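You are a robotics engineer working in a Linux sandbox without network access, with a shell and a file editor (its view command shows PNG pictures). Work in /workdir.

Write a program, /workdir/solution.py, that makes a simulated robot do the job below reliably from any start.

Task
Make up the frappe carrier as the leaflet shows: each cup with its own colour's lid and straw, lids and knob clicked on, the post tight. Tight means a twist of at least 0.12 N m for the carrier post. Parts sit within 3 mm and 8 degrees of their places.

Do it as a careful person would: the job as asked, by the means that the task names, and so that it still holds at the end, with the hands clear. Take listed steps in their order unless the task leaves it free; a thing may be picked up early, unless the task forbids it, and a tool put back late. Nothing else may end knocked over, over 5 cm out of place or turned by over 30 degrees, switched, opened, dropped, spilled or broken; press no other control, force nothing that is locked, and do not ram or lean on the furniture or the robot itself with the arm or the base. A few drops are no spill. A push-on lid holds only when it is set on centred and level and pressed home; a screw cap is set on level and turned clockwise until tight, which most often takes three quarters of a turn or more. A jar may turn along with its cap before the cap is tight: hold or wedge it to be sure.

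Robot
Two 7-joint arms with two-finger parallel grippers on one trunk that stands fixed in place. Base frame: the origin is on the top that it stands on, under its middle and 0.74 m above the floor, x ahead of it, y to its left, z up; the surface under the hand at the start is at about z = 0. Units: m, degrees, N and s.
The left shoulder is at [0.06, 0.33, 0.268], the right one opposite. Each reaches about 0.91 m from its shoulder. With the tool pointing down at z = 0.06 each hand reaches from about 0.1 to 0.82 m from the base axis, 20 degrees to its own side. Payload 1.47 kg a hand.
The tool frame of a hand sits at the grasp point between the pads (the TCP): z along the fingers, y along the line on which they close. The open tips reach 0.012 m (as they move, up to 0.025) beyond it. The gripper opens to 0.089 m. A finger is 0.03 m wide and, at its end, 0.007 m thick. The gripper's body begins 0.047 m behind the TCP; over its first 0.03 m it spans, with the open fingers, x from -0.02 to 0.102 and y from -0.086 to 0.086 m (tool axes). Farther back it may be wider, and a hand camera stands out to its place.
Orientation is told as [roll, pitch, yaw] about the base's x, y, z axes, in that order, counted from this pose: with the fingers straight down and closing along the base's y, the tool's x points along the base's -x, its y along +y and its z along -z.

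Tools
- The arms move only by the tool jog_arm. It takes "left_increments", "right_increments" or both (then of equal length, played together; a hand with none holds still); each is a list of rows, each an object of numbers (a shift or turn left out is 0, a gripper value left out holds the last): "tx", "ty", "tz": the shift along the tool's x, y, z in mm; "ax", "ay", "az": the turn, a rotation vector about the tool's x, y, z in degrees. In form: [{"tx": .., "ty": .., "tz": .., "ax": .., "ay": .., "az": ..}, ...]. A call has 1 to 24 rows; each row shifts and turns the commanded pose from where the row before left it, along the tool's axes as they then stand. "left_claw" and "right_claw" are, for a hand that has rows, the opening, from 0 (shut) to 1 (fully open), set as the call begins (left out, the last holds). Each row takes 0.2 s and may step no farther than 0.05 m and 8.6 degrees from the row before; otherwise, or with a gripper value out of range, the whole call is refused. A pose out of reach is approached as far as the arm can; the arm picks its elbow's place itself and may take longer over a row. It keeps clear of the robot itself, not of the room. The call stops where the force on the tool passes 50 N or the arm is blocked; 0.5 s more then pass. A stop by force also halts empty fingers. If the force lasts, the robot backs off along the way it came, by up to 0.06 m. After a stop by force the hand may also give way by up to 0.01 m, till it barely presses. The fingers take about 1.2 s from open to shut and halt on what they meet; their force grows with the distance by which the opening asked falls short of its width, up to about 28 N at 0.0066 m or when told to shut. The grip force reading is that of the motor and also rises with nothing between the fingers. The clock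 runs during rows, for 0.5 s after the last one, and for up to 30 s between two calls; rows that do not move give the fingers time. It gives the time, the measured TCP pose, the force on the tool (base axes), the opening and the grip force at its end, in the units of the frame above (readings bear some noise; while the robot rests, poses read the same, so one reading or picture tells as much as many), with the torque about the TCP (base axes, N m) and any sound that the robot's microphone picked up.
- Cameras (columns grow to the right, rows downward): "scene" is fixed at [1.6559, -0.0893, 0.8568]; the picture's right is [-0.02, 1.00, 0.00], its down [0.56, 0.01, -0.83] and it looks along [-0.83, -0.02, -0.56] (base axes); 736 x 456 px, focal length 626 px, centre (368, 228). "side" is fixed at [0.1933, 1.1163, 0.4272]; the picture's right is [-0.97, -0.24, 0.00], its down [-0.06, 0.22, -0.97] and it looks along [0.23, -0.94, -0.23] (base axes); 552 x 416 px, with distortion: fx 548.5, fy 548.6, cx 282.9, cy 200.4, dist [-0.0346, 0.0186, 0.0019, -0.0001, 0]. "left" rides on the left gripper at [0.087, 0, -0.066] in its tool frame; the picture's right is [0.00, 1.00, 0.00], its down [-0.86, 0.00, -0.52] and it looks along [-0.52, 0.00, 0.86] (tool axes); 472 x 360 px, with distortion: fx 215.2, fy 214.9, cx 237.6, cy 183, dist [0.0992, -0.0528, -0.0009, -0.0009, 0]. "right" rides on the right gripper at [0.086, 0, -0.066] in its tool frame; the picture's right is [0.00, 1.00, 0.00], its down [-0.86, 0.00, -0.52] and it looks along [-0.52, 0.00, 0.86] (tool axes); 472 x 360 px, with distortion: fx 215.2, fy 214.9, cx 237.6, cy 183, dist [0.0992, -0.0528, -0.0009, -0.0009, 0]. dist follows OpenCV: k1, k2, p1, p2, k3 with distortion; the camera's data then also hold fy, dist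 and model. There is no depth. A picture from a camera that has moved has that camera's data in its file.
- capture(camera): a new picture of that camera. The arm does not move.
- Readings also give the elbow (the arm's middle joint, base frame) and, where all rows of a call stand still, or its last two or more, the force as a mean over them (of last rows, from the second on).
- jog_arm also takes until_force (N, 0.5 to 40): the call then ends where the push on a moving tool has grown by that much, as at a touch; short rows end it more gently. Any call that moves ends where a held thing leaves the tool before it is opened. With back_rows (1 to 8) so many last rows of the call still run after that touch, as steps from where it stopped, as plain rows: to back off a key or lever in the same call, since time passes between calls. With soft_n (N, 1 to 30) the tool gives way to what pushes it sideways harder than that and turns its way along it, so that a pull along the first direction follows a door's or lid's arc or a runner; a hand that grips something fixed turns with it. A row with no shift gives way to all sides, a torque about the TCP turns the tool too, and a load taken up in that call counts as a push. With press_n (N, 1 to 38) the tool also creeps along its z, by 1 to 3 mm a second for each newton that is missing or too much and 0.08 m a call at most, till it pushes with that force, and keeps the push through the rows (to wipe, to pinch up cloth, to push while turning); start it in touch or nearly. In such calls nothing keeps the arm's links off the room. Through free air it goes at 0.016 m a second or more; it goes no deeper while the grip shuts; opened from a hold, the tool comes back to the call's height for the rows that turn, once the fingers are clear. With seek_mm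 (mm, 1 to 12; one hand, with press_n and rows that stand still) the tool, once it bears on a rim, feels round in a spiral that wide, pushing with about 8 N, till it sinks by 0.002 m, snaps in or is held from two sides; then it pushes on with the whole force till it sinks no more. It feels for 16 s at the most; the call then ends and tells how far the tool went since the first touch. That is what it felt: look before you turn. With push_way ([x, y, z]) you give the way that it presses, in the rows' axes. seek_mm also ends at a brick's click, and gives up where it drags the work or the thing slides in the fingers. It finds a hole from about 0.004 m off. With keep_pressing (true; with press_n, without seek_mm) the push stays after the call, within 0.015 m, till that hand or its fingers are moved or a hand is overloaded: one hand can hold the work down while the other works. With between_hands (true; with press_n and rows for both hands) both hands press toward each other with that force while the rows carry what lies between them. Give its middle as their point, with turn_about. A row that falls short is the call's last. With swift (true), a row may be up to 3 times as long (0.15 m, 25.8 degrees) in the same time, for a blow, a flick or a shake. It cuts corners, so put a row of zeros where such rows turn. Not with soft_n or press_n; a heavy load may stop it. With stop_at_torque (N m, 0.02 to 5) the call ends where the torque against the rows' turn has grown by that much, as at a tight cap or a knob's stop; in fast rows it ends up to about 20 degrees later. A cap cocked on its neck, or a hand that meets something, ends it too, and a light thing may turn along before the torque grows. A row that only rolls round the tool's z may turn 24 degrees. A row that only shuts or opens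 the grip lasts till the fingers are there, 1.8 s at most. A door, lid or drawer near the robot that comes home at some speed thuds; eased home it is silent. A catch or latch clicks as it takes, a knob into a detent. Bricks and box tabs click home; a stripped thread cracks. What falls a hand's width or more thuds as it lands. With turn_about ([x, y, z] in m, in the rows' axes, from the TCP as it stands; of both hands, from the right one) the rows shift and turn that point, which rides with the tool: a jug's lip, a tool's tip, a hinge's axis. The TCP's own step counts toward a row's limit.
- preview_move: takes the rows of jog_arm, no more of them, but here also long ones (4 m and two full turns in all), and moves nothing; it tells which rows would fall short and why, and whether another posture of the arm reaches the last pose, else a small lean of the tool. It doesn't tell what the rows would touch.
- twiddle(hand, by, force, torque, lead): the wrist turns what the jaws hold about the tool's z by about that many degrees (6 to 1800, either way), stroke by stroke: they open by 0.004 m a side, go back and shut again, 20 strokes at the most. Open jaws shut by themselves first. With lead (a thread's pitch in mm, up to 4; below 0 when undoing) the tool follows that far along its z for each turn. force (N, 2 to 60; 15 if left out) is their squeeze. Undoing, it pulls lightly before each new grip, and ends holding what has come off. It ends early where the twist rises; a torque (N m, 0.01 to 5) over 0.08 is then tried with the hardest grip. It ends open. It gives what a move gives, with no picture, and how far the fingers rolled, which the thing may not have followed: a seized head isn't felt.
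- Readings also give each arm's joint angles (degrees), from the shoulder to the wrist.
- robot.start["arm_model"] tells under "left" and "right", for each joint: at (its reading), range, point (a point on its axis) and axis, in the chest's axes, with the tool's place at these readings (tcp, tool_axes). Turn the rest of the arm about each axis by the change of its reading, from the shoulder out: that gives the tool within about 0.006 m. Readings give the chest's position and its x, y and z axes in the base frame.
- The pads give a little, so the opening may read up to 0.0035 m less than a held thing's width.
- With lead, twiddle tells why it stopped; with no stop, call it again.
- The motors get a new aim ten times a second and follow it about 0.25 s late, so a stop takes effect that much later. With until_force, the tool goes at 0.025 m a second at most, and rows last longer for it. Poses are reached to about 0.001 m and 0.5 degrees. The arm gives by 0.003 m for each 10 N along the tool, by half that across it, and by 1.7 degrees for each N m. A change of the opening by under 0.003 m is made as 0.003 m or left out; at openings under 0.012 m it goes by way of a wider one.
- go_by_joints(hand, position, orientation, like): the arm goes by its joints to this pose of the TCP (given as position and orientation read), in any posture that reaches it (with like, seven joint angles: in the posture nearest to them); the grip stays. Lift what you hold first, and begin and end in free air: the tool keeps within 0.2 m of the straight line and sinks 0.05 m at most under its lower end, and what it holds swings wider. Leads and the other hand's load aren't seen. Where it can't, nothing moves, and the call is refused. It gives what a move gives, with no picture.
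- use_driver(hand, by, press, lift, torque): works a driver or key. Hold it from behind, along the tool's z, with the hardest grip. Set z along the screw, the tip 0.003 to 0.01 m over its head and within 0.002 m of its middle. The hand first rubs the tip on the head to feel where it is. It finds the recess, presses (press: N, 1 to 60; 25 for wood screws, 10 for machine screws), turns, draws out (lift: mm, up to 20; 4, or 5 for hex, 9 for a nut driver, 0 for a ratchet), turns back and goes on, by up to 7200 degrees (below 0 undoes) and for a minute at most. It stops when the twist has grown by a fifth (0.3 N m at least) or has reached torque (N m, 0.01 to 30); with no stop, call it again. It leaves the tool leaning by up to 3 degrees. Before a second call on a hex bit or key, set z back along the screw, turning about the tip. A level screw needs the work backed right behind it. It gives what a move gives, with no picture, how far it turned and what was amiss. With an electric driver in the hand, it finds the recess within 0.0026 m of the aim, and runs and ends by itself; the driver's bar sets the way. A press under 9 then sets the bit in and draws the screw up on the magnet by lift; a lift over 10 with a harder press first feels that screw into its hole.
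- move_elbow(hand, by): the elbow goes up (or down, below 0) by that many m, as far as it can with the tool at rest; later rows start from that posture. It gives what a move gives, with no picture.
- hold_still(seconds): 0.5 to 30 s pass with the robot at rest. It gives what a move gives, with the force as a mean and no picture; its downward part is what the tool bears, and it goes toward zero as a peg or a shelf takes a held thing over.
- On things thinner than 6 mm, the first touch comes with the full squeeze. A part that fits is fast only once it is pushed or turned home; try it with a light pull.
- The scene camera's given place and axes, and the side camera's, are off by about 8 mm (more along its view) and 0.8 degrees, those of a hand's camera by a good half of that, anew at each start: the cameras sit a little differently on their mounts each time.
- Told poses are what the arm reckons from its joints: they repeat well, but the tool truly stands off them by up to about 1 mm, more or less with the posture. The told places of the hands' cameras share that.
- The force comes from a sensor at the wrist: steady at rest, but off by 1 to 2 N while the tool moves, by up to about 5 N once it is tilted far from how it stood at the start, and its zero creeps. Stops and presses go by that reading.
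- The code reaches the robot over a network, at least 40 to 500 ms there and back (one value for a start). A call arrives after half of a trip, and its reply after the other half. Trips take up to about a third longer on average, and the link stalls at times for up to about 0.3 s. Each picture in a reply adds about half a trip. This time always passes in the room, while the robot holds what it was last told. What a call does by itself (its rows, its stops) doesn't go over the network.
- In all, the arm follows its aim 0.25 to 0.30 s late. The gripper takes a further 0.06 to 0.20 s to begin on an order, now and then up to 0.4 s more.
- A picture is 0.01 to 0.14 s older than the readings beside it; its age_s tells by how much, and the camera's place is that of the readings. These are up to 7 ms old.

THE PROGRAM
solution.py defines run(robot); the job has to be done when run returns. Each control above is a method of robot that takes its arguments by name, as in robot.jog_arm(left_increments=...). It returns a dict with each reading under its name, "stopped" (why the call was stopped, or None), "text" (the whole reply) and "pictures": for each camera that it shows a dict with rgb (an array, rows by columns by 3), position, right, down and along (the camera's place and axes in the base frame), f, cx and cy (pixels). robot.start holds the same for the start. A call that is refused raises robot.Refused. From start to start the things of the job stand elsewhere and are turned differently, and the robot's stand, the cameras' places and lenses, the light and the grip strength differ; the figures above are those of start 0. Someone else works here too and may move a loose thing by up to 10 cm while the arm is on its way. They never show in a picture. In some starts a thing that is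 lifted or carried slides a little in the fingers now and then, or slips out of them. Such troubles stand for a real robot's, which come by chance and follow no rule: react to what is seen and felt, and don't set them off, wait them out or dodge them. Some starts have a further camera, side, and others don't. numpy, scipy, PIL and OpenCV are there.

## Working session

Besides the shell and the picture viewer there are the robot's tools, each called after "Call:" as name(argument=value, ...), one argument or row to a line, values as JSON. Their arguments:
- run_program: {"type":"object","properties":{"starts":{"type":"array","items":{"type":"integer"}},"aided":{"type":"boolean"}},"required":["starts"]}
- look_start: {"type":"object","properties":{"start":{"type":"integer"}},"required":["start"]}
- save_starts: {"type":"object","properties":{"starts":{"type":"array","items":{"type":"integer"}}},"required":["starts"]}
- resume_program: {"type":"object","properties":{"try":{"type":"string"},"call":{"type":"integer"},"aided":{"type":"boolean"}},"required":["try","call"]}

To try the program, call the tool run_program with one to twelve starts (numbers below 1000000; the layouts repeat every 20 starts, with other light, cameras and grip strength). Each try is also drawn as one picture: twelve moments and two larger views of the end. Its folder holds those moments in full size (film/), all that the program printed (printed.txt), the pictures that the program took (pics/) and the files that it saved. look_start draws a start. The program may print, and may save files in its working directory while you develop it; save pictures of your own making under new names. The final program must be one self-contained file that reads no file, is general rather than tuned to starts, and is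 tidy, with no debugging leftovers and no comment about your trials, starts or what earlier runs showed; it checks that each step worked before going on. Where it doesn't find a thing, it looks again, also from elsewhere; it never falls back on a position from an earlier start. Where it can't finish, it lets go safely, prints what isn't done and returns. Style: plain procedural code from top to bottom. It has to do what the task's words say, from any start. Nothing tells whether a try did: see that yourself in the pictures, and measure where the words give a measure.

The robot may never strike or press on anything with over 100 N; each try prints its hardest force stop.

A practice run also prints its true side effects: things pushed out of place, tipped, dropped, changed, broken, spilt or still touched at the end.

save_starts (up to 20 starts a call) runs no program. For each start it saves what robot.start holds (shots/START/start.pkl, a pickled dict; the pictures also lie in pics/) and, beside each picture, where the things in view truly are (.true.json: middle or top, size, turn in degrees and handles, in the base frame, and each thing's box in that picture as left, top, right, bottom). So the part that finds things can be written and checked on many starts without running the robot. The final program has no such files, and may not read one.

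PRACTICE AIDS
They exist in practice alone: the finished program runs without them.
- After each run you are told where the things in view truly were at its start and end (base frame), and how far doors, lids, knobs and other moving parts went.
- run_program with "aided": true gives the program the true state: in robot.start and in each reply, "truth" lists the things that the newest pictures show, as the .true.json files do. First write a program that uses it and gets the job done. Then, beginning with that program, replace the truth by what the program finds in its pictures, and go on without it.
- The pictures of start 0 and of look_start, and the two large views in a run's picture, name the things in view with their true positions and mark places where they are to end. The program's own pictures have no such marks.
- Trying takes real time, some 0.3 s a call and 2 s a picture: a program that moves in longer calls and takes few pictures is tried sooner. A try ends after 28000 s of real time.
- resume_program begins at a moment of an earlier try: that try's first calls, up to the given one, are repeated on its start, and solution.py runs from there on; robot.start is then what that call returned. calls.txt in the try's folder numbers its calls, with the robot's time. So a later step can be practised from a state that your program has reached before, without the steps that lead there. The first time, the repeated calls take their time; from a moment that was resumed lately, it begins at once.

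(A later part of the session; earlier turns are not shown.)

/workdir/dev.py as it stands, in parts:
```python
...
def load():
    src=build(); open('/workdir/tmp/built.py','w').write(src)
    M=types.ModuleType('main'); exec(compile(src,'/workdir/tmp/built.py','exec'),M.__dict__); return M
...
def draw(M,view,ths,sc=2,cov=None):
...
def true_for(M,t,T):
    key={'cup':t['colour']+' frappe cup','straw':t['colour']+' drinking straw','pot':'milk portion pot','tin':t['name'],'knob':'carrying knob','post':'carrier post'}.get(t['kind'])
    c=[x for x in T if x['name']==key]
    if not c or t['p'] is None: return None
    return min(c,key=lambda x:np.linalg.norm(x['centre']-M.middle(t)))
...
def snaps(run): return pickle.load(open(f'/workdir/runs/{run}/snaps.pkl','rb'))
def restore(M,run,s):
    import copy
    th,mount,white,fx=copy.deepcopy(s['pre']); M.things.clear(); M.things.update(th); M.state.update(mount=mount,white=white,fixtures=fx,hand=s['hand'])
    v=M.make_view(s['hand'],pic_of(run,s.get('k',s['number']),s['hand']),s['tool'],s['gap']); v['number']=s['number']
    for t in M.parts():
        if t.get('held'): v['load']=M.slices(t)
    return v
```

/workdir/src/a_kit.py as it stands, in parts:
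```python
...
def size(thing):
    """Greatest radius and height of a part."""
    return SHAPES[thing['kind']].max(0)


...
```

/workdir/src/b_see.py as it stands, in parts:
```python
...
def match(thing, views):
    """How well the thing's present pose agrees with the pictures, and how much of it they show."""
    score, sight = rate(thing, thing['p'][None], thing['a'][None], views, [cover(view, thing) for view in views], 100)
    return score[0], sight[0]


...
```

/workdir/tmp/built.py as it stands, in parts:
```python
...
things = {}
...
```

Call:
run_program(
  starts=[0,3,9,11,14,16],
  aided=true,
)

```text
start 0: the program ran to its end; ended at 307 s after 78 calls; force stops 0; side effects: none; picture: runs/010_start0/film.png
truly, at the start (base frame, m): red frappe cup middle [0.616, -0.285, 0.058], turned -110.0 degrees; red drinking straw middle [0.271, 0.09, 0.085], turned 135.0 degrees; blue frappe cup middle [0.52, -0.3, 0.058], turned 133.0 degrees; blue drinking straw middle [0.22, 0.141, 0.085], turned 135.0 degrees; yellow frappe cup middle [0.454, -0.252, 0.058], turned -169.0 degrees; yellow drinking straw middle [0.296, 0.064, 0.085], turned 135.0 degrees; green frappe cup middle [0.628, -0.404, 0.058], turned -20.0 degrees; green drinking straw middle [0.245, 0.115, 0.085], turned 135.0 degrees; milk portion pot middle [0.357, -0.148, 0.022], turned -130.0 degrees; milk portion pot middle [0.536, 0.037, 0.022], turned 30.0 degrees; milk portion pot middle [0.284, 0.192, 0.022], turned 168.0 degrees; milk portion pot middle [0.214, 0.067, 0.022], turned 115.0 degrees; coffee tin middle [0.392, 0.143, 0.042], turned -57.0 degrees; sugar tin middle [0.368, 0.032, 0.042], turned -162.0 degrees; carrier post middle [0.301, -0.039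, 0.089], turned 135.0 degrees; carrying knob middle [0.267, 0.012, 0.025], turned -108.0 degrees
truly, at the end (base frame, m): red frappe cup middle [0.616, -0.285, 0.058], turned -110.0 degrees; red drinking straw middle [0.271, 0.09, 0.085], turned 135.0 degrees; blue frappe cup middle [0.521, -0.3, 0.058], turned 133.0 degrees; blue drinking straw middle [0.22, 0.141, 0.085], turned 135.0 degrees; yellow frappe cup middle [0.454, -0.252, 0.058], turned -169.0 degrees; yellow drinking straw middle [0.296, 0.064, 0.085], turned 135.0 degrees; green frappe cup middle [0.628, -0.404, 0.058], turned -20.0 degrees; green drinking straw middle [0.245, 0.115, 0.085], turned 135.0 degrees; milk portion pot middle [0.357, -0.148, 0.022], turned -130.0 degrees; milk portion pot middle [0.536, 0.037, 0.022], turned 30.0 degrees; milk portion pot middle [0.284, 0.192, 0.022], turned 168.0 degrees; milk portion pot middle [0.214, 0.067, 0.022], turned 115.0 degrees; coffee tin middle [0.392, 0.143, 0.042], turned -57.0 degrees; sugar tin middle [0.368, 0.032, 0.042], turned -162.0 degrees; carrier post middle [0.506, -0.101, 0.109], turned 126.0 degrees; carrying knob middle [0.267, 0.012, 0.025], turned -108.0 degrees
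post: the post can't be made out
post: the fingers did not close on the post
Not done: the post and all after it.

start 3: the program ran to its end; ended at 324 s after 143 calls; force stops 0; side effects: none; picture: runs/010_start3/film.png
truly, at the start (base frame, m): red frappe cup middle [0.61, -0.281, 0.058], turned 135.0 degrees; red drinking straw middle [0.235, 0.054, 0.085], turned 135.0 degrees; blue frappe cup middle [0.496, -0.352, 0.058], turned 136.0 degrees; blue drinking straw middle [0.185, 0.105, 0.085], turned 135.0 degrees; yellow frappe cup middle [0.653, -0.356, 0.058], turned 36.0 degrees; yellow drinking straw middle [0.261, 0.029, 0.085], turned 135.0 degrees; green frappe cup middle [0.59, -0.428, 0.058], turned -140.0 degrees; green drinking straw middle [0.21, 0.08, 0.085], turned 135.0 degrees; milk portion pot middle [0.322, -0.18, 0.022], turned -127.0 degrees; milk portion pot middle [0.45, 0.057, 0.022], turned 8.0 degrees; milk portion pot middle [0.165, 0.038, 0.022], turned -24.0 degrees; milk portion pot middle [0.338, 0.236, 0.022], turned -102.0 degrees; coffee tin middle [0.33, 0.114, 0.042], turned -53.0 degrees; sugar tin middle [0.344, 0.002, 0.042], turned 48.0 degrees; carrier post middle [0.265, -0.074, 0.089], turned 135.0 degrees; carrying knob middle [0.311, -0.047, 0.025], turned -151.0 degrees
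truly, at the end (base frame, m): red frappe cup middle [0.471, -0.202, 0.066], turned 137.0 degrees; red drinking straw middle [0.551, -0.103, 0.032], turned -42.0 degrees; blue frappe cup middle [0.496, -0.352, 0.058], turned 136.0 degrees; blue drinking straw middle [0.185, 0.105, 0.085], turned 135.0 degrees; yellow frappe cup middle [0.653, -0.356, 0.058], turned 36.0 degrees; yellow drinking straw middle [0.261, 0.029, 0.085], turned 135.0 degrees; green frappe cup middle [0.59, -0.428, 0.058], turned -140.0 degrees; green drinking straw middle [0.21, 0.08, 0.085], turned 135.0 degrees; milk portion pot middle [0.322, -0.18, 0.022], turned -127.0 degrees; milk portion pot middle [0.45, 0.057, 0.022], turned 8.0 degrees; milk portion pot middle [0.165, 0.038, 0.022], turned -24.0 degrees; milk portion pot middle [0.338, 0.236, 0.022], turned -102.0 degrees; coffee tin middle [0.33, 0.114, 0.042], turned -53.0 degrees; sugar tin middle [0.344, 0.002, 0.042], turned 48.0 degrees; carrier post middle [0.265, -0.074, 0.089], turned 135.0 degrees; carrying knob middle [0.311, -0.047, 0.025], turned -151.0 degrees
The red straw did not go in; trying again.
The red straw did not go in; trying again.
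The red straw did not go in; trying again.
red straw: there is no free spot for the red straw
The red straw did not go in; trying again.
The red straw did not go in; trying again.
The red straw did not go in; trying again.
red straw: there is no free spot for the red straw
Not done: the post and all after it.

start 9: the program ran to its end; ended at 167 s after 46 calls; force stops 0; side effects: frappe milk2 is still touched; picture: runs/010_start9/film.png
truly, at the start (base frame, m): red frappe cup middle [0.603, -0.061, 0.058], turned -179.0 degrees; red drinking straw middle [0.2, 0.09, 0.085], turned 135.0 degrees; blue frappe cup middle [0.471, -0.331, 0.058], turned 30.0 degrees; blue drinking straw middle [0.149, 0.141, 0.085], turned 135.0 degrees; yellow frappe cup middle [0.381, -0.25, 0.058], turned 131.0 degrees; yellow drinking straw middle [0.226, 0.064, 0.085], turned 135.0 degrees; green frappe cup middle [0.574, -0.376, 0.058], turned 135.0 degrees; green drinking straw middle [0.175, 0.115, 0.085], turned 135.0 degrees; milk portion pot middle [0.183, 0.185, 0.022], turned -114.0 degrees; milk portion pot middle [0.071, 0.116, 0.022], turned -98.0 degrees; milk portion pot middle [0.513, 0.057, 0.022], turned -154.0 degrees; milk portion pot middle [0.111, 0.042, 0.022], turned -81.0 degrees; coffee tin middle [0.272, 0.124, 0.042], turned 135.0 degrees; sugar tin middle [0.354, 0.067, 0.042], turned 63.0 degrees; carrier post middle [0.23, -0.039, 0.089], turned 135.0 degrees; carrying knob middle [0.253, 0.023, 0.025], turned 74.0 degrees
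truly, at the end (base frame, m): red frappe cup middle [0.603, -0.061, 0.058], turned -179.0 degrees; red drinking straw middle [0.2, 0.09, 0.085], turned 135.0 degrees; blue frappe cup middle [0.471, -0.331, 0.058], turned 30.0 degrees; blue drinking straw middle [0.149, 0.141, 0.085], turned 135.0 degrees; yellow frappe cup middle [0.381, -0.25, 0.058], turned 131.0 degrees; yellow drinking straw middle [0.226, 0.064, 0.085], turned 135.0 degrees; green frappe cup middle [0.574, -0.376, 0.058], turned 135.0 degrees; green drinking straw middle [0.175, 0.115, 0.085], turned 135.0 degrees; milk portion pot middle [0.183, 0.185, 0.022], turned -114.0 degrees; milk portion pot middle [0.071, 0.116, 0.022], turned -98.0 degrees; milk portion pot middle [0.555, -0.14, 0.135], turned 91.0 degrees; milk portion pot middle [0.111, 0.042, 0.022], turned -81.0 degrees; coffee tin middle [0.272, 0.124, 0.042], turned 135.0 degrees; sugar tin middle [0.354, 0.067, 0.042], turned 63.0 degrees; carrier post middle [0.23, -0.039, 0.089], turned 135.0 degrees; carrying knob middle [0.253, 0.023, 0.025], turned 74.0 degrees
milk pot 1: there is no free spot for the milk pot 1
milk pot 1: there is no free spot for the milk pot 1
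milk pot 1: there is no free spot for the milk pot 1
Not done: the post and all after it.

start 11: the program ran to its end; ended at 459 s after 157 calls; force stops 0; side effects: none; picture: runs/010_start11/film.png
truly, at the start (base frame, m): red frappe cup middle [0.61, -0.281, 0.058], turned 135.0 degrees; red drinking straw middle [0.235, 0.054, 0.085], turned 135.0 degrees; blue frappe cup middle [0.444, -0.301, 0.058], turned 84.0 degrees; blue drinking straw middle [0.185, 0.105, 0.085], turned 135.0 degrees; yellow frappe cup middle [0.665, -0.353, 0.058], turned -113.0 degrees; yellow drinking straw middle [0.261, 0.029, 0.085], turned 135.0 degrees; green frappe cup middle [0.598, -0.416, 0.058], turned 102.0 degrees; green drinking straw middle [0.21, 0.08, 0.085], turned 135.0 degrees; milk portion pot middle [0.302, -0.162, 0.022], turned -155.0 degrees; milk portion pot middle [0.233, 0.115, 0.022], turned 163.0 degrees; milk portion pot middle [0.114, 0.111, 0.022], turned -123.0 degrees; milk portion pot middle [0.41, 0.085, 0.022], turned 0.0 degrees; coffee tin middle [0.339, 0.057, 0.042], turned 164.0 degrees; sugar tin middle [0.219, -0.043, 0.042], turned 88.0 degrees; carrier post middle [0.265, -0.074, 0.089], turned 135.0 degrees; carrying knob middle [0.305, -0.007, 0.025], turned 75.0 degrees
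truly, at the end (base frame, m): red frappe cup middle [0.61, -0.281, 0.058], turned 135.0 degrees; red drinking straw middle [0.236, 0.055, 0.085], turned 135.0 degrees; blue frappe cup middle [0.444, -0.301, 0.058], turned 84.0 degrees; blue drinking straw middle [0.185, 0.105, 0.085], turned 135.0 degrees; yellow frappe cup middle [0.666, -0.353, 0.058], turned -113.0 degrees; yellow drinking straw middle [0.261, 0.029, 0.085], turned 135.0 degrees; green frappe cup middle [0.598, -0.416, 0.058], turned 102.0 degrees; green drinking straw middle [0.21, 0.08, 0.085], turned 135.0 degrees; milk portion pot middle [0.589, -0.176, 0.03], turned 6.0 degrees; milk portion pot middle [0.233, 0.115, 0.022], turned 163.0 degrees; milk portion pot middle [0.352, -0.096, 0.03], turned -177.0 degrees; milk portion pot middle [0.41, 0.085, 0.022], turned 0.0 degrees; coffee tin middle [0.339, 0.057, 0.042], turned 164.0 degrees; sugar tin middle [0.219, -0.043, 0.042], turned 88.0 degrees; carrier post middle [0.471, -0.137, 0.109], turned 144.0 degrees; carrying knob middle [0.471, -0.137, 0.195], turned 109.0 degrees
The knob did not go in; trying again.
Not done: the post and all after it.

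start 14: the program ran to its end; ended at 374 s after 153 calls; force stops 0; side effects: frappe straw blue is still touched; picture: runs/010_start14/film.png
truly, at the start (base frame, m): red frappe cup middle [0.622, -0.356, 0.058], turned -37.0 degrees; red drinking straw middle [0.271, 0.09, 0.085], turned 135.0 degrees; blue frappe cup middle [0.54, -0.328, 0.058], turned 35.0 degrees; blue drinking straw middle [0.22, 0.141, 0.085], turned 135.0 degrees; yellow frappe cup middle [0.668, -0.281, 0.058], turned -64.0 degrees; yellow drinking straw middle [0.296, 0.064, 0.085], turned 135.0 degrees; green frappe cup middle [0.461, -0.262, 0.058], turned -113.0 degrees; green drinking straw middle [0.245, 0.115, 0.085], turned 135.0 degrees; milk portion pot middle [0.328, 0.226, 0.022], turned -144.0 degrees; milk portion pot middle [0.318, -0.107, 0.022], turned 70.0 degrees; milk portion pot middle [0.498, 0.146, 0.022], turned -50.0 degrees; milk portion pot middle [0.18, 0.11, 0.022], turned -151.0 degrees; coffee tin middle [0.343, 0.039, 0.042], turned 133.0 degrees; sugar tin middle [0.396, 0.064, 0.042], turned 135.0 degrees; carrier post middle [0.301, -0.039, 0.089], turned 135.0 degrees; carrying knob middle [0.257, -0.011, 0.025], turned -141.0 degrees
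truly, at the end (base frame, m): red frappe cup middle [0.622, -0.356, 0.058], turned -37.0 degrees; red drinking straw middle [0.271, 0.09, 0.085], turned 135.0 degrees; blue frappe cup middle [0.443, -0.102, 0.066], turned 32.0 degrees; blue drinking straw middle [0.447, -0.096, 0.33], turned 88.0 degrees; yellow frappe cup middle [0.668, -0.281, 0.058], turned -64.0 degrees; yellow drinking straw middle [0.296, 0.064, 0.085], turned 135.0 degrees; green frappe cup middle [0.461, -0.262, 0.058], turned -113.0 degrees; green drinking straw middle [0.245, 0.115, 0.085], turned 135.0 degrees; milk portion pot middle [0.328, 0.226, 0.022], turned -144.0 degrees; milk portion pot middle [0.318, -0.107, 0.022], turned 70.0 degrees; milk portion pot middle [0.498, 0.146, 0.022], turned -50.0 degrees; milk portion pot middle [0.18, 0.11, 0.022], turned -151.0 degrees; coffee tin middle [0.343, 0.039, 0.042], turned 133.0 degrees; sugar tin middle [0.396, 0.064, 0.042], turned 135.0 degrees; carrier post middle [0.301, -0.039, 0.089], turned 135.0 degrees; carrying knob middle [0.257, -0.011, 0.025], turned -141.0 degrees
The blue straw did not go in; trying again.
The blue straw did not go in; trying again.
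The blue straw did not go in; trying again.
blue straw: there is no free spot for the blue straw
The blue straw did not go in; trying again.
The blue straw did not go in; trying again.
The blue straw did not go in; trying again.
blue straw: there is no free spot for the blue straw
The blue straw did not go in; trying again.
The blue straw did not go in; trying again.
The blue straw did not go in; trying again.
blue straw: there is no free spot for the blue straw
Not done: the post and all after it.

start 16: the program ran to its end; ended at 272 s after 102 calls; force stops 0; side effects: none; picture: runs/010_start16/film.png
truly, at the start (base frame, m): red frappe cup middle [0.72, -0.158, 0.058], turned -117.0 degrees; red drinking straw middle [0.271, 0.09, 0.085], turned 135.0 degrees; blue frappe cup middle [0.549, -0.349, 0.058], turned -24.0 degrees; blue drinking straw middle [0.22, 0.141, 0.085], turned 135.0 degrees; yellow frappe cup middle [0.486, -0.274, 0.058], turned -180.0 degrees; yellow drinking straw middle [0.296, 0.064, 0.085], turned 135.0 degrees; green frappe cup middle [0.724, -0.311, 0.058], turned 44.0 degrees; green drinking straw middle [0.245, 0.115, 0.085], turned 135.0 degrees; milk portion pot middle [0.315, 0.235, 0.022], turned 20.0 degrees; milk portion pot middle [0.235, 0.068, 0.022], turned -80.0 degrees; milk portion pot middle [0.287, 0.161, 0.022], turned -142.0 degrees; milk portion pot middle [0.165, 0.136, 0.022], turned -45.0 degrees; coffee tin middle [0.343, 0.124, 0.042], turned 135.0 degrees; sugar tin middle [0.396, 0.064, 0.042], turned 135.0 degrees; carrier post middle [0.301, -0.039, 0.089], turned 135.0 degrees; carrying knob middle [0.33, 0.018, 0.025], turned 165.0 degrees
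truly, at the end (base frame, m): red frappe cup middle [0.72, -0.158, 0.058], turned -117.0 degrees; red drinking straw middle [0.271, 0.09, 0.085], turned 135.0 degrees; blue frappe cup middle [0.549, -0.349, 0.058], turned -24.0 degrees; blue drinking straw middle [0.22, 0.141, 0.085], turned 135.0 degrees; yellow frappe cup middle [0.568, -0.104, 0.066], turned -173.0 degrees; yellow drinking straw middle [0.296, 0.064, 0.085], turned 135.0 degrees; green frappe cup middle [0.724, -0.311, 0.058], turned 44.0 degrees; green drinking straw middle [0.245, 0.115, 0.085], turned 135.0 degrees; milk portion pot middle [0.315, 0.235, 0.022], turned 20.0 degrees; milk portion pot middle [0.235, 0.068, 0.022], turned -80.0 degrees; milk portion pot middle [0.546, -0.221, 0.03], turned -168.0 degrees; milk portion pot middle [0.165, 0.136, 0.022], turned -45.0 degrees; coffee tin middle [0.343, 0.124, 0.042], turned 135.0 degrees; sugar tin middle [0.426, -0.024, 0.05], turned 135.0 degrees; carrier post middle [0.301, -0.039, 0.089], turned 135.0 degrees; carrying knob middle [0.33, 0.018, 0.025], turned 165.0 degrees
yellow lid: there is no way to take the yellow lid
yellow lid: there is no way to take the yellow lid
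yellow lid: there is no way to take the yellow lid
Not done: the post and all after it.
```

```bash
cd /workdir; W=150 ./L 010_start0 43 80 | grep -v "look_at\|> j [0-9]* {'claw': 1.0}"; echo; W=150 ./L 010_start9 30 80 | sed -n '/bring/,$p' | head -32
```

```text
 43 147.7 > j 6 {'uf': 5} [0.5048,-0.102,0.1905] [-0.5,0.2,-135.1] gap 0.0196 F [-0.1,-0.1,-0.6] 
 44 149.8 = measure_grip 0.6658 post p [ 0.504 -0.1011 0.0529] tilt 0.5 held [ -0.4 0. 137.7] 0.3 ERR [-1.2 -0.9 -1.1] tt 0 m 0.67/1.0 v14 
 44 149.8 = measure_carrier True m 0.88/1.0 v14 c [ 0.5048 -0.1021] 135.20 
 44 149.8 = line_up True post p [ 0.504 -0.1011 0.0529] tilt 0.5 held [ -0.4 0. 137.7] 0.3 ERR [-1.2 -0.9 -1.1] tt 0 cpu 2.5
 44 149.8 lower post
 45 149.8 > j 1 [0.506,-0.102,0.1853] [-0.1,-0.1,-135.1] gap 0.0196 F [0.0,0.3,-0.3] 
 46 153.3 > j 4 {'uf': 4} [0.5056,-0.1015,0.1789] [-0.1,-0.8,-135.1] gap 0.0196 F [0.0,0.3,-0.3] 
 47 154.9 > j 15 {'uf': 3} [0.5049,-0.1026,0.169] [-0.2,-0.3,-135.1] gap 0.0196 F [-1.5,-0.9,0.3] STOP row 10 : touch
 47 157.8 = lower 0.0039 post p [ 0.5038 -0.1031 0.0314] tilt 0.0 held [ -0.4 0. 137.7] 0.3 ERR [ -1.2 -2. -22.6] tt 0 
 47 157.8 tighten post
 48 157.8 > twiddle {'by': 1080,'lead': 1.25,'torque': 0.2} [0.5068,-0.1009,0.167] [0.0,-0.9,54.7] gap 0.0296 F [0.2,0.1,-0.1] 
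 49 220.3 > twiddle {'by': 1080,'lead': 1.25,'torque': 0.2} [0.5072,-0.1008,0.1669] [-0.1,0.5,-134.8] gap 0.0296 F [0.0,0.3,0.0] STOP the twist at the
 49 240.7 = tighten True post p [ 0.5038 -0.1031 0.0314] tilt 0.0 ERR [ -1.2 -2. -22.6] tt 0 
 50 240.7 > j 1 {'claw': 0.38} [0.5072,-0.1008,0.1669] [-0.1,0.5,-134.8] gap 0.0336 F [0.0,0.4,-0.1] 
 51 242.0 > j 6 [0.5065,-0.1011,0.2275] [-0.1,0.6,-134.8] gap 0.0336 F [-0.2,0.1,0.1] 
 52 244.1 = measure_carrier True m 0.88/1.0 v15 c [ 0.5054 -0.1008] 134.20 
 52 244.1 = sits False post p [ 0.5054 -0.1012 0.0273] tilt 0.1 ERR [-0.6 -0.3 -0.7] tt 0 m 0.39/1.0 v15 
 52 244.1 = put_in True post p [ 0.5054 -0.1012 0.0273] tilt 0.1 ERR [-0.6 -0.3 -0.7] tt 0 cpu 4.0
 52 244.1 take post
 52 244.1 = plan ([0.5054,-0.1014,0.1643],..,0.0200,None) post p [ 0.5054 -0.1012 0.0273] tilt 0.1 ERR [-0.6 -0.3 -0.7] tt 0 cpu 2.0
 53 244.1 > j 5 {'claw': 0.38} [0.5056,-0.1007,0.2233] [0.0,-0.1,-150.6] gap 0.0336 F [-0.3,0.1,0.4] 
 54 249.8 = locate False post p [ 0.6357 -0.103 0.0275] tilt 20.1 ERR [110.4 18.1 -5.4] tt 0 m 0.68/0.5 v16 cpu 2.2
 54 249.8 = plan ([0.6031,-0.069,0.1562],..,0.0200,None) post p [ 0.6357 -0.103 0.0275] tilt 20.1 ERR [110.4 18.1 -5.4] tt 0 
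 55 249.8 > j 7 {'claw': 0.38} [0.603,-0.0698,0.2168] [20.1,0.2,-136.1] gap 0.0336 F [0.0,0.5,0.6] 
 56 256.5 = locate False post p [ 0.6451 -0.0035 0.008 ] tilt 0.0 ERR [139.1 97.5 -20. ] tt 0 m 0.29/1.0 v17 
 56 256.5 = plan ([0.6451,-0.0035,0.145],..,0.0200,None) post p [ 0.6451 -0.0035 0.008 ] tilt 0.0 ERR [139.1 97.5 -20. ] tt 0 
 57 256.5 > j 6 {'claw': 0.38} [0.6459,-0.0032,0.2048] [0.0,-0.2,-151.9] gap 0.0336 F [0.1,0.3,0.3] 
 58 262.8 = locate False post p [ 0.74 0.0336 -0. ] tilt 0.0 ERR [234. 134.6 -28. ] tt 0 m 0.70/0.9 v18 
 58 262.8 = plan ([0.7373,0.0321,0.1364],..,0.0200,None) post p [ 0.74 0.0336 -0. ] tilt 0.0 ERR [234. 134.6 -28. ] tt 0 
 59 262.8 > j 6 {'claw': 0.38} [0.7377,0.0315,0.1968] [0.1,19.8,-151.7] gap 0.0336 F [0.0,0.3,0.2] 
 60 267.9 = locate False post p [0.7837 0.0651 0. ] tilt 0.0 ERR [277.7 166.1 -28. ] tt 0 m 0.52/1.0 v19 
 60 267.9 = plan ([0.7798,0.0629,0.1358],..,0.0200,None) post p [0.7837 0.0651 0. ] tilt 0.0 ERR [277.7 166.1 -28. ] tt 0 
 61 267.9 > j 5 {'claw': 0.38} [0.7792,0.0628,0.1955] [-0.1,30.4,-150.7] gap 0.0336 F [0.1,0.0,0.5] 
 63 274.3 > j 1 [0.779,0.063,0.2033] [-0.1,30.4,-150.7] gap 0.0336 F [0.2,0.0,0.1] 
 67 280.4 = locate False post p [ 0.7828 0.0745 -0.0001] tilt 0.0 ERR [276.8 175.5 -28.1] tt 0 m 0.57/1.0 v22 cpu 4.0
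 67 280.4 = plan ([0.7748,0.0703,0.1435],..,0.0200,None) post p [ 0.7828 0.0745 -0.0001] tilt 0.0 ERR [276.8 175.5 -28.1] tt 0 
 68 280.4 > j 1 [0.7505,0.0484,0.2033] [0.1,30.1,-150.0] gap 0.0887 F [0.1,0.2,0.4] 
 69 287.1 > j 4 {'claw': 0.38} [0.7746,0.0697,0.2028] [-0.1,29.9,-151.9] gap 0.0336 F [-0.1,-0.1,0.1] 
 70 288.8 = locate False post p [ 0.8078 0.095 -0. ] tilt 0.0 ERR [301.8 196. -28. ] tt 0 m 0.61/1.0 v23 
 70 288.8 PRINT post: the post can't be made out
 70 288.8 recover
 71 288.8 > j 1 {'claw': 0.51} [0.7745,0.0697,0.2026] [-0.1,29.9,-151.9] gap 0.0456 F [0.0,0.1,0.1] 
 72 292.7 > j 6 [0.774,0.0696,0.2506] [-0.1,30.0,-151.9] gap 0.0456 F [-0.2,0.0,-0.3] 
 72 294.6 = recover None 
 72 294.6 take post
 72 294.6 = plan ([0.8023,0.0918,0.1344],..,0.0200,None) post p [ 0.8078 0.095 -0. ] tilt 0.0 ERR [301.8 196. -28. ] tt 0 
 73 294.6 > j 6 {'claw': 0.38} [0.8026,0.0915,0.1948] [-0.1,44.9,-150.3] gap 0.0336 F [0.1,0.1,0.2] 
 74 298.4 = locate True post p [ 0.8056 0.097 -0. ] tilt 0.0 ERR [299.6 198. -28. ] tt 0 m 0.44/1.0 v24 
 75 298.4 > j 1 [0.8,0.0937,0.1884] [0.1,45.3,-150.1] gap 0.0336 F [0.3,0.3,0.3] 
 76 301.1 > j 9 {'uf': 5} [0.8001,0.0935,0.1467] [-0.2,44.9,-150.4] gap 0.0336 F [-0.1,0.2,0.0] 
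 77 303.8 > j 5 {'uf': 5} [0.8,0.094,0.1345] [0.4,44.7,-149.9] gap 0.0336 F [0.3,0.1,0.2] 
 78 305.6 > j 1 {'claw': 0.0} [0.8,0.0939,0.1341] [0.4,44.7,-149.9] gap 0.0 F [0.2,-0.1,0.3] 
 78 307.2 PRINT post: the fingers did not close on the post
 78 307.2 = bring False post p [ 0.8056 0.097 -0. ] tilt 0.0 ERR [299.6 198. -28. ] tt 0 cpu 35.1
 78 307.2 CHECKPOINT 78 post
 78 307.2 PRINT Not done: the post and all after it.
 78 307.2 END cpu 95 real 775

 33 103.1 bring milk pot 1
 33 103.1 take milk pot 1
 33 103.1 = plan ([0.5133,0.0579,0.0503],..,0.0350,None) milk pot 1 p [0.5133 0.0579 0.0085] tilt 0.0 ERR [0.3 0.9 0.5] tt 0 
 34 103.1 > j 23 {'claw': 0.55} [0.5126,0.0582,0.1095] [-0.3,-0.1,-140.1] gap 0.0488 F [0.2,-0.1,-0.2] 
 35 139.1 = locate True milk pot 1 p [0.5136 0.0575 0.0084] tilt 0.0 ERR [0.6 0.5 0.4] tt 0 m 0.87/1.0 v12 
 36 139.1 > j 1 [0.5132,0.0574,0.1054] [0.2,0.0,-140.6] gap 0.0488 F [0.1,0.2,-0.5] 
 37 142.0 > j 9 {'uf': 5} [0.5134,0.0577,0.062] [0.1,0.0,-140.1] gap 0.0488 F [0.1,0.3,-0.2] 
 38 144.7 > j 4 {'uf': 5} [0.5139,0.0571,0.0507] [0.1,0.0,-140.1] gap 0.0488 F [0.1,0.3,-0.2] 
 39 146.4 > j 1 {'claw': 0.0} [0.5142,0.0571,0.0508] [-0.3,-0.1,-140.1] gap 0.0344 F [0.0,0.1,0.2] 
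 40 148.1 = measure_grip 0.5125 milk pot 1 p [0.5145 0.0572 0.0081] tilt 4.5 held [ 0.4 0.3 42.7] 4.6 ERR [ 0.7 -0.5 0.1] tt 0 m 0.51/1.0 v13 
 40 148.1 = take None milk pot 1 p [0.5145 0.0572 0.0081] tilt 4.5 held [ 0.4 0.3 42.7] 4.6 ERR [ 0.7 -0.5 0.1] tt 0 cpu 3.9
 40 148.1 put_in milk pot 1
 40 148.1 line_up milk pot 1
 41 148.1 > j 1 [0.5139,0.0565,0.0663] [-0.3,-0.1,-140.1] gap 0.0344 F [0.3,-0.1,-0.2] 
 42 151.4 > j 22 [0.5562,-0.1437,0.1099] [-0.3,-4.4,105.0] gap 0.0344 F [0.1,0.1,-0.1] 
 43 156.7 > j 6 {'uf': 5} [0.5561,-0.1435,0.0837] [0.1,-4.8,105.1] gap 0.0344 F [0.2,0.1,-0.5] 
 44 158.8 = measure_grip 0.5075 milk pot 1 p [ 0.5534 -0.1337 0.063 ] tilt 7.4 held [-8.4 -0. 21.4] -2.6 ERR [-1. 4.6 21.9] tt 5 m 0.51/1.0 v14 
 44 158.8 = measure_carrier True m 0.80/0.4 v14 c [ 0.4359 -0.1028] 135.19 
 44 158.8 = line_up False milk pot 1 p [ 0.5534 -0.1337 0.063 ] tilt 7.4 held [-8.4 -0. 21.4] -2.6 ERR [-1. 4.6 21.9] tt 5 cpu 2.4
 44 158.8 = put_in False milk pot 1 p [ 0.5534 -0.1337 0.063 ] tilt 7.4 held [-8.4 -0. 21.4] -2.6 ERR [-1. 4.6 21.9] tt 5 cpu 2.4
 44 158.8 set_down milk pot 1 None
 44 158.8 PRINT milk pot 1: there is no free spot for the milk pot 1
 44 158.8 recover
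 45 158.8 > j 5 [0.5562,-0.1439,0.1236] [0.0,-4.8,105.0] gap 0.0344 F [0.1,-0.2,-0.3] 
 45 164.2 = recover None 
 45 164.2 put_in milk pot 1
 45 164.2 line_up milk pot 1
 45 164.2 = line_up False milk pot 1 p [ 0.5536 -0.134 0.1029] tilt 7.4 held [-8.4 -0. 21.4] -2.6 ERR [-0.9 4.2 61.8] tt 5 
 45 164.2 = put_in False milk pot 1 p [ 0.5536 -0.134 0.1029] tilt 7.4 held [-8.4 -0. 21.4] -2.6 ERR [-0.9 4.2 61.8] tt 5 
 45 164.2 set_down milk pot 1 None
 45 164.2 PRINT milk pot 1: there is no free spot for the milk pot 1
 45 164.2 recover
```

```bash
cd /workdir && W=150 ./L 010_start3 62 100 | sed -n '/bring red straw/,$p' | head -48; echo;  W=150 ./L 010_start11 45 130 | sed -n '/bring knob/,/CHECKPOINT/p' | grep -v "> j [0-9]* \[" | tail -48
```

```text
 70 183.0 bring red straw
 70 183.0 take red straw
 70 183.0 = plan ([0.2368,0.0549,0.1633],..,0.0080,None) red straw p [0.2368 0.0549 0.0085] tilt 0.0 ERR [ 1.8 0.9 -1.5] tt 0 
 71 183.0 > j 19 {'claw': 0.25} [0.2372,0.0558,0.2231] [0.0,0.0,-66.8] gap 0.0226 F [-0.1,0.2,0.1] 
 72 190.0 = locate True red straw p [0.2392 0.0478 0.0085] tilt 0.0 ERR [ 4.2 -6.2 -1.5] tt 0 m 0.80/0.8 v20 
 73 190.0 > j 1 [0.2391,0.0474,0.2184] [0.0,0.1,-66.8] gap 0.0226 F [0.1,0.3,0.1] 
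 74 192.0 > j 9 {'uf': 5} [0.2386,0.0475,0.1746] [-0.1,-0.1,-66.3] gap 0.0226 F [0.0,0.4,0.1] 
 75 194.4 > j 4 {'uf': 5} [0.2399,0.0473,0.164] [-0.2,-0.1,-66.8] gap 0.0226 F [0.0,0.2,0.1] 
 76 195.8 > j 1 {'claw': 0.0} [0.2399,0.0473,0.164] [-0.2,-0.1,-66.8] gap 0.0078 F [0.0,0.2,0.1] 
 77 197.2 = measure_grip 0.7640 red straw p [0.2403 0.047 0.0087] tilt 0.3 held [ -0.1 0.8 155.3] -0.1 ERR [ 4.3 -7.6 -1.3] tt 0 m 0.76/0.8 v21 
 78 197.2 > j 6 [0.2396,0.0479,0.204] [-0.2,-0.1,-66.8] gap 0.0078 F [0.1,0.2,-0.3] 
 78 200.2 = take None red straw p [0.24 0.0476 0.0487] tilt 0.3 held [ -0.1 0.8 155.3] -0.1 ERR [ 4. -7. 38.7] tt 0 cpu 3.3
 78 200.2 put_in red straw
 78 200.2 line_up red straw
 79 200.2 > j 23 [0.4712,-0.2012,0.3257] [-0.2,0.3,-104.8] gap 0.0078 F [-0.2,0.2,-0.2] 
 80 205.9 > j 5 {'uf': 5} [0.4701,-0.2015,0.3016] [0.2,0.2,-105.3] gap 0.0078 F [0.0,0.1,0.1] 
 81 207.5 = measure_grip 0.7599 red straw p [ 0.4684 -0.2128 0.147 ] tilt 4.7 held [-11.9 0.8 154.6] -4.9 ERR [ -3.1 -13.9 -1.3] tt 0 m 0.76/0.9 v22 
 81 207.5 = measure_carrier True m 0.88/0.7 v22 c [ 0.4705 -0.1367] 135.14 
 82 207.5 > j 5 [0.47,-0.2014,0.3257] [0.1,4.9,-119.5] gap 0.0078 F [0.0,0.3,-0.1] 
 83 210.7 > j 5 {'uf': 5} [0.4696,-0.201,0.3009] [0.0,4.8,-120.5] gap 0.0078 F [0.0,0.4,0.1] 
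 84 212.3 = measure_grip 0.6677 red straw p [ 0.4705 -0.1998 0.1464] tilt 0.3 held [-11.5 0.2 154.1] -4.6 ERR [ -6.4 -12.2 -1.6] tt 5 m 0.67/1.0 v23 
 84 212.3 = measure_carrier True m 0.89/0.9 v23 c [ 0.4706 -0.1371] 135.17 
 84 212.3 = line_up True red straw p [ 0.4705 -0.1998 0.1464] tilt 0.3 held [-11.5 0.2 154.1] -4.6 ERR [ -6.4 -12.2 -1.6] tt 5 cpu 4.0
 84 212.3 lower red straw
 85 212.3 > j 1 [0.4703,-0.2013,0.2959] [0.2,4.3,-120.5] gap 0.0078 F [0.0,0.3,0.2] 
 86 215.2 > j 4 {'uf': 4} [0.4703,-0.2016,0.2896] [0.0,4.8,-120.5] gap 0.0078 F [0.2,0.3,0.2] 
 87 216.6 > j 8 {'uf': 3} [0.4703,-0.2018,0.2785] [0.2,4.4,-120.5] gap 0.0078 F [-0.2,0.4,0.1] 
 88 218.8 > j 20 {'uf': 4} [0.4703,-0.2014,0.2721] [0.2,4.5,-120.4] gap 0.0078 F [-0.1,0.3,0.6] STOP row 4 : touch
 88 220.1 = lower 0.0996 red straw p [ 0.4713 -0.2012 0.1176] tilt 0.1 held [-11.5 0.2 154.1] -4.6 ERR [ -5.7 -13.1 -30.4] tt 5 
 88 220.1 PRINT The red straw did not go in; trying again.
 89 220.1 > j 16 [0.4693,-0.2014,0.3951] [0.2,4.5,-120.4] gap 0.0078 F [0.2,0.4,0.0] 
 89 223.9 line_up red straw
 90 223.9 > j 6 [0.4705,-0.2006,0.3265] [0.4,4.7,-134.9] gap 0.0078 F [0.0,0.5,0.1] 
 91 226.0 > j 6 {'uf': 5} [0.4704,-0.2012,0.3002] [0.3,4.7,-134.9] gap 0.0078 F [0.0,0.5,0.0] 
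 92 227.8 = measure_grip 0.7130 red straw p [ 0.4742 -0.1987 0.1459] tilt 1.3 held [ -8.2 0.1 154.2] -3.4 ERR [-8. -9. -1.1] tt 5 m 0.71/0.9 v24 
 92 227.8 = measure_carrier True m 0.89/0.9 v24 c [ 0.4704 -0.1371] 135.13 
 92 227.8 = line_up True red straw p [ 0.4742 -0.1987 0.1459] tilt 1.3 held [ -8.2 0.1 154.2] -3.4 ERR [-8. -9. -1.1] tt 5 cpu 2.1
 92 227.8 lower red straw
 93 227.8 > j 1 [0.4698,-0.201,0.2955] [0.2,3.2,-134.9] gap 0.0078 F [0.0,0.4,0.1] 
 94 230.6 > j 3 {'uf': 4} [0.4697,-0.2012,0.2893] [0.1,3.1,-134.9] gap 0.0078 F [0.0,0.4,0.0] 
 95 231.8 > j 8 {'uf': 3} [0.4706,-0.2009,0.2791] [0.6,3.4,-134.9] gap 0.0078 F [-0.2,0.3,0.1] 
 96 234.0 > j 20 {'uf': 4} [0.4708,-0.2007,0.2724] [0.6,3.4,-134.9] gap 0.0078 F [-0.1,0.3,0.5] STOP row 4 : touch
 96 235.2 = lower 0.1000 red straw p [ 0.4727 -0.2012 0.118 ] tilt 0.2 held [ -8.2 0.1 154.2] -3.4 ERR [ -8.6 -10. -29. ] tt 5 
 96 235.2 PRINT The red straw did not go in; trying again.
 97 235.2 > j 16 [0.4704,-0.2008,0.3957] [0.6,3.4,-134.9] gap 0.0078 F [0.1,0.4,-0.1] 
 97 239.1 line_up red straw
 98 239.1 > j 4 [0.4702,-0.2005,0.3249] [0.4,3.5,-134.9] gap 0.0078 F [-0.2,0.9,-0.1] 
 99 240.7 > j 5 {'uf': 5} [0.4704,-0.2015,0.3012] [0.3,3.7,-134.9] gap 0.0078 F [-0.1,0.5,0.1] 

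 59 252.8 = measure_grip 0.5426 knob p [ 0.3044 -0.0064 0.0085] tilt 0.0 held [-0.5 0.3 39.8] 20.1 ERR [-1.6 0.6 0. ] tt 0 m 0.54/1.0 v17 
 59 252.8 = take ([0.2993,-0.0263,0.008],[0.0,0.0,1.0]) knob p [ 0.3044 -0.0064 0.0085] tilt 0.0 held [-0.5 0.3 39.8] 20.1 ERR [-1.6 0.6 0. ] tt 0 cpu
 59 252.8 set_down knob ([0.2993,-0.0263,0.008],[0.0,0.0,1.0])
 62 257.0 > j 5 {'uf': 5} [0.3095,-0.0366,0.0703] [0.1,-20.1,135.2] gap 0.0353 F [0.4,0.2,-0.5] 
 63 258.8 = measure_grip 0.5059 knob p [ 0.2989 -0.0271 0.0331] tilt 0.1 held [-0.6 0.6 39.8] 20.2 ERR [-1.1 1. 0.6] tt 0 m 0.51/1.0 v18 
 65 261.6 > j 12 {'uf': 2.5} [0.3099,-0.0354,0.0456] [0.1,-20.1,135.2] gap 0.0353 F [0.1,0.3,0.5] STOP row 12 : touch
 66 264.7 > j 1 {'claw': 0.56} [0.3099,-0.0354,0.0456] [0.1,-20.1,135.2] gap 0.0504 F [0.2,0.5,0.1] 
 67 268.1 = set_down None knob p [ 0.2993 -0.0259 0.008 ] tilt 0.0 ERR [ -0.7 2.1 -24.5] tt 0 
 67 268.1 take knob
 67 268.1 = plan ([0.3011,-0.0276,0.045],..,0.0360,None) knob p [ 0.2993 -0.0259 0.008 ] tilt 0.0 ERR [ -0.7 2.1 -24.5] tt 0 
 68 268.1 > j 4 {'claw': 0.56} [0.3004,-0.0278,0.1046] [-0.1,-10.0,135.1] gap 0.0504 F [0.3,0.5,0.0] 
 69 270.5 = locate True knob p [ 0.2995 -0.026 0.008 ] tilt 0.0 ERR [-1.5 0. -0.5] tt 0 m 0.76/1.0 v19 
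 71 272.7 > j 9 {'uf': 5} [0.3005,-0.0275,0.0567] [0.2,-10.1,135.2] gap 0.0504 F [0.3,0.4,-0.2] 
 72 275.4 > j 4 {'uf': 5} [0.3021,-0.0271,0.0449] [-0.2,-9.7,134.7] gap 0.0504 F [0.4,0.5,0.1] 
 73 276.9 > j 1 {'claw': 0.0} [0.302,-0.0271,0.045] [-0.2,-9.7,134.7] gap 0.0353 F [0.3,0.3,0.0] 
 74 278.6 = measure_grip 0.4801 knob p [ 0.2998 -0.0256 0.0087] tilt 0.3 held [ 3.5 0.6 36.2] 9.7 ERR [-1.3 0.4 0.2] tt 0 m 0.48/1.0 v20 
 74 278.6 = take None knob p [ 0.2998 -0.0256 0.0087] tilt 0.3 held [ 3.5 0.6 36.2] 9.7 ERR [-1.3 0.4 0.2] tt 0 cpu 2.6
 74 278.6 put_in knob
 74 278.6 line_up knob
 77 285.1 > j 5 {'uf': 5} [0.4723,-0.1378,0.2609] [0.0,-9.8,150.1] gap 0.0353 F [0.5,0.6,-0.2] 
 78 286.9 = measure_grip 0.4896 knob p [ 0.4697 -0.1368 0.2249] tilt 0.1 held [ 3.5 0.4 35.9] 9.8 ERR [-1.3 0.1 0.4] tt 0 m 0.49/1.0 v21 
 78 286.9 = measure_carrier True m 0.88/0.7 v21 c [ 0.4697 -0.1364] 134.85 
 78 286.9 = line_up True knob p [ 0.4697 -0.1368 0.2249] tilt 0.1 held [ 3.5 0.4 35.9] 9.8 ERR [-1.3 0.1 0.4] tt 0 cpu 2.5
 78 286.9 lower knob
 80 291.0 > j 4 {'uf': 4} [0.472,-0.1371,0.2277] [0.4,-9.6,150.0] gap 0.0353 F [0.2,0.4,-0.3] 
 81 292.6 > j 16 {'uf': 3} [0.4725,-0.1373,0.2242] [0.4,-9.6,150.0] gap 0.0353 F [0.3,0.4,-0.2] STOP row 6 : touch
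 81 294.5 = lower 0.0109 knob p [ 0.4699 -0.1366 0.1882] tilt 0.3 held [ 3.5 0.4 35.9] 9.8 ERR [ -1.1 0.5 -36.3] tt 0 
 81 294.5 PRINT The knob did not go in; trying again.
 82 295.9 line_up knob
 84 297.9 > j 5 {'uf': 5} [0.4722,-0.1367,0.2609] [0.3,-9.8,164.9] gap 0.0353 F [0.5,0.4,0.1] 
 85 299.7 = measure_grip 0.4549 knob p [ 0.4695 -0.1367 0.2246] tilt 0.3 held [ 3.6 0.5 36.2] 9.8 ERR [-1.5 -0.6 0.1] tt 0 m 0.45/1.0 v22 
 85 299.7 = measure_carrier True m 0.87/0.7 v22 c [ 0.4698 -0.1367] 134.88 
 85 299.7 = line_up True knob p [ 0.4695 -0.1367 0.2246] tilt 0.3 held [ 3.6 0.5 36.2] 9.8 ERR [-1.5 -0.6 0.1] tt 0 
 85 299.7 lower knob
 87 303.2 > j 3 {'uf': 4} [0.4716,-0.1375,0.229] [0.4,-9.8,164.9] gap 0.0353 F [0.5,0.3,0.1] 
 88 304.6 > j 17 {'uf': 3} [0.472,-0.1375,0.2161] [0.2,-9.7,165.0] gap 0.0353 F [0.3,0.2,0.5] STOP row 15 : touch
 88 308.3 = lower 0.0025 knob p [ 0.4694 -0.1374 0.1798] tilt 0.2 held [ 3.6 0.5 36.2] 9.8 ERR [ -1.6 -1.4 -44.7] tt 0 
 88 308.3 press knob
 89 308.3 > j 12 {'uf': 13} [0.4726,-0.1373,0.2161] [0.0,-9.6,165.1] gap 0.0353 F [-0.5,-0.1,1.3] STOP row 8 : touch
 90 310.7 > j 15 {'uf': 20} [0.4723,-0.1373,0.2159] [-0.1,-9.2,165.2] gap 0.0353 F [0.5,-0.4,1.5] STOP row 11 : touch
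 91 313.7 > j 20 {'uf': 28} [0.4743,-0.1376,0.2055] [-0.2,-9.2,165.2] gap 0.0347 F [-4.2,-3.5,21.7] snap 
 92 319.9 = press True knob p [ 0.472 -0.1373 0.1692] tilt 0.6 held [ 3.6 0.5 36.2] 9.8 ERR [ 0.8 -1.3 -55.3] tt 0 
 93 319.9 > j 1 {'claw': 0.56} [0.4741,-0.1377,0.2055] [-0.3,-9.2,165.2] gap 0.0497 F [0.1,0.2,0.2] 
 95 323.6 = measure_carrier True m 0.89/0.7 v23 c [ 0.4699 -0.1365] 134.87 
 95 323.6 = sits True knob p [ 0.4693 -0.1367 0.1778] tilt 0.1 ERR [-1.7 0.3 -0.7] tt 0 m 0.71/1.0 v23 
 95 323.6 = put_in True knob p [ 0.4693 -0.1367 0.1778] tilt 0.1 ERR [-1.7 0.3 -0.7] tt 0 cpu 6.0
 95 323.6 = bring True knob p [ 0.4693 -0.1367 0.1778] tilt 0.1 ERR [-1.7 0.3 -0.7] tt 0 cpu 12.8
 95 323.6 CHECKPOINT 95 knob
```

```bash
cd /workdir && cat > tmp/g3.py <<'E'
from dev import *
M=load(); o=[]
for a in sys.argv[1:]:
    run,n=a.split(':')
    s=[s for s in snaps(run) if s['number']==int(n)][0]
    v=restore(M,run,s); t=M.things[s['name']]
    if not t.get('held') or 1:
        q=true_for(M,t,s['truth'])
        if q and q['tilt']<1: t['p']=np.array(q['centre'])-M.UP*M.size(t)[1]/2; t['a']=M.UP
    print(a,s['what'],t['name'],M.match(t,[v]))
    o.append(draw(M,v,[t],4)[330:1350,700:1200])
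cv2.imwrite('tmp/a.png',np.hstack(o))
E
export OMP_NUM_THREADS=1 OPENBLAS_NUM_THREADS=1; python3 tmp/g3.py 010_start9:14 010_start3:20 010_start3:22 010_start11:21
```

```text
010_start9:14 measure_grip milk pot 1 (np.float64(0.13526220264780028), np.float64(1.0))
010_start3:20 locate red straw (np.float64(0.578836860400067), np.float64(0.7894735336303711))
010_start3:22 measure_grip red straw (np.float64(0.6095153085589647), np.float64(0.9315788745880127))
010_start11:21 measure_grip knob (np.float64(0.36467782822930905), np.float64(0.9999998807907104))
```

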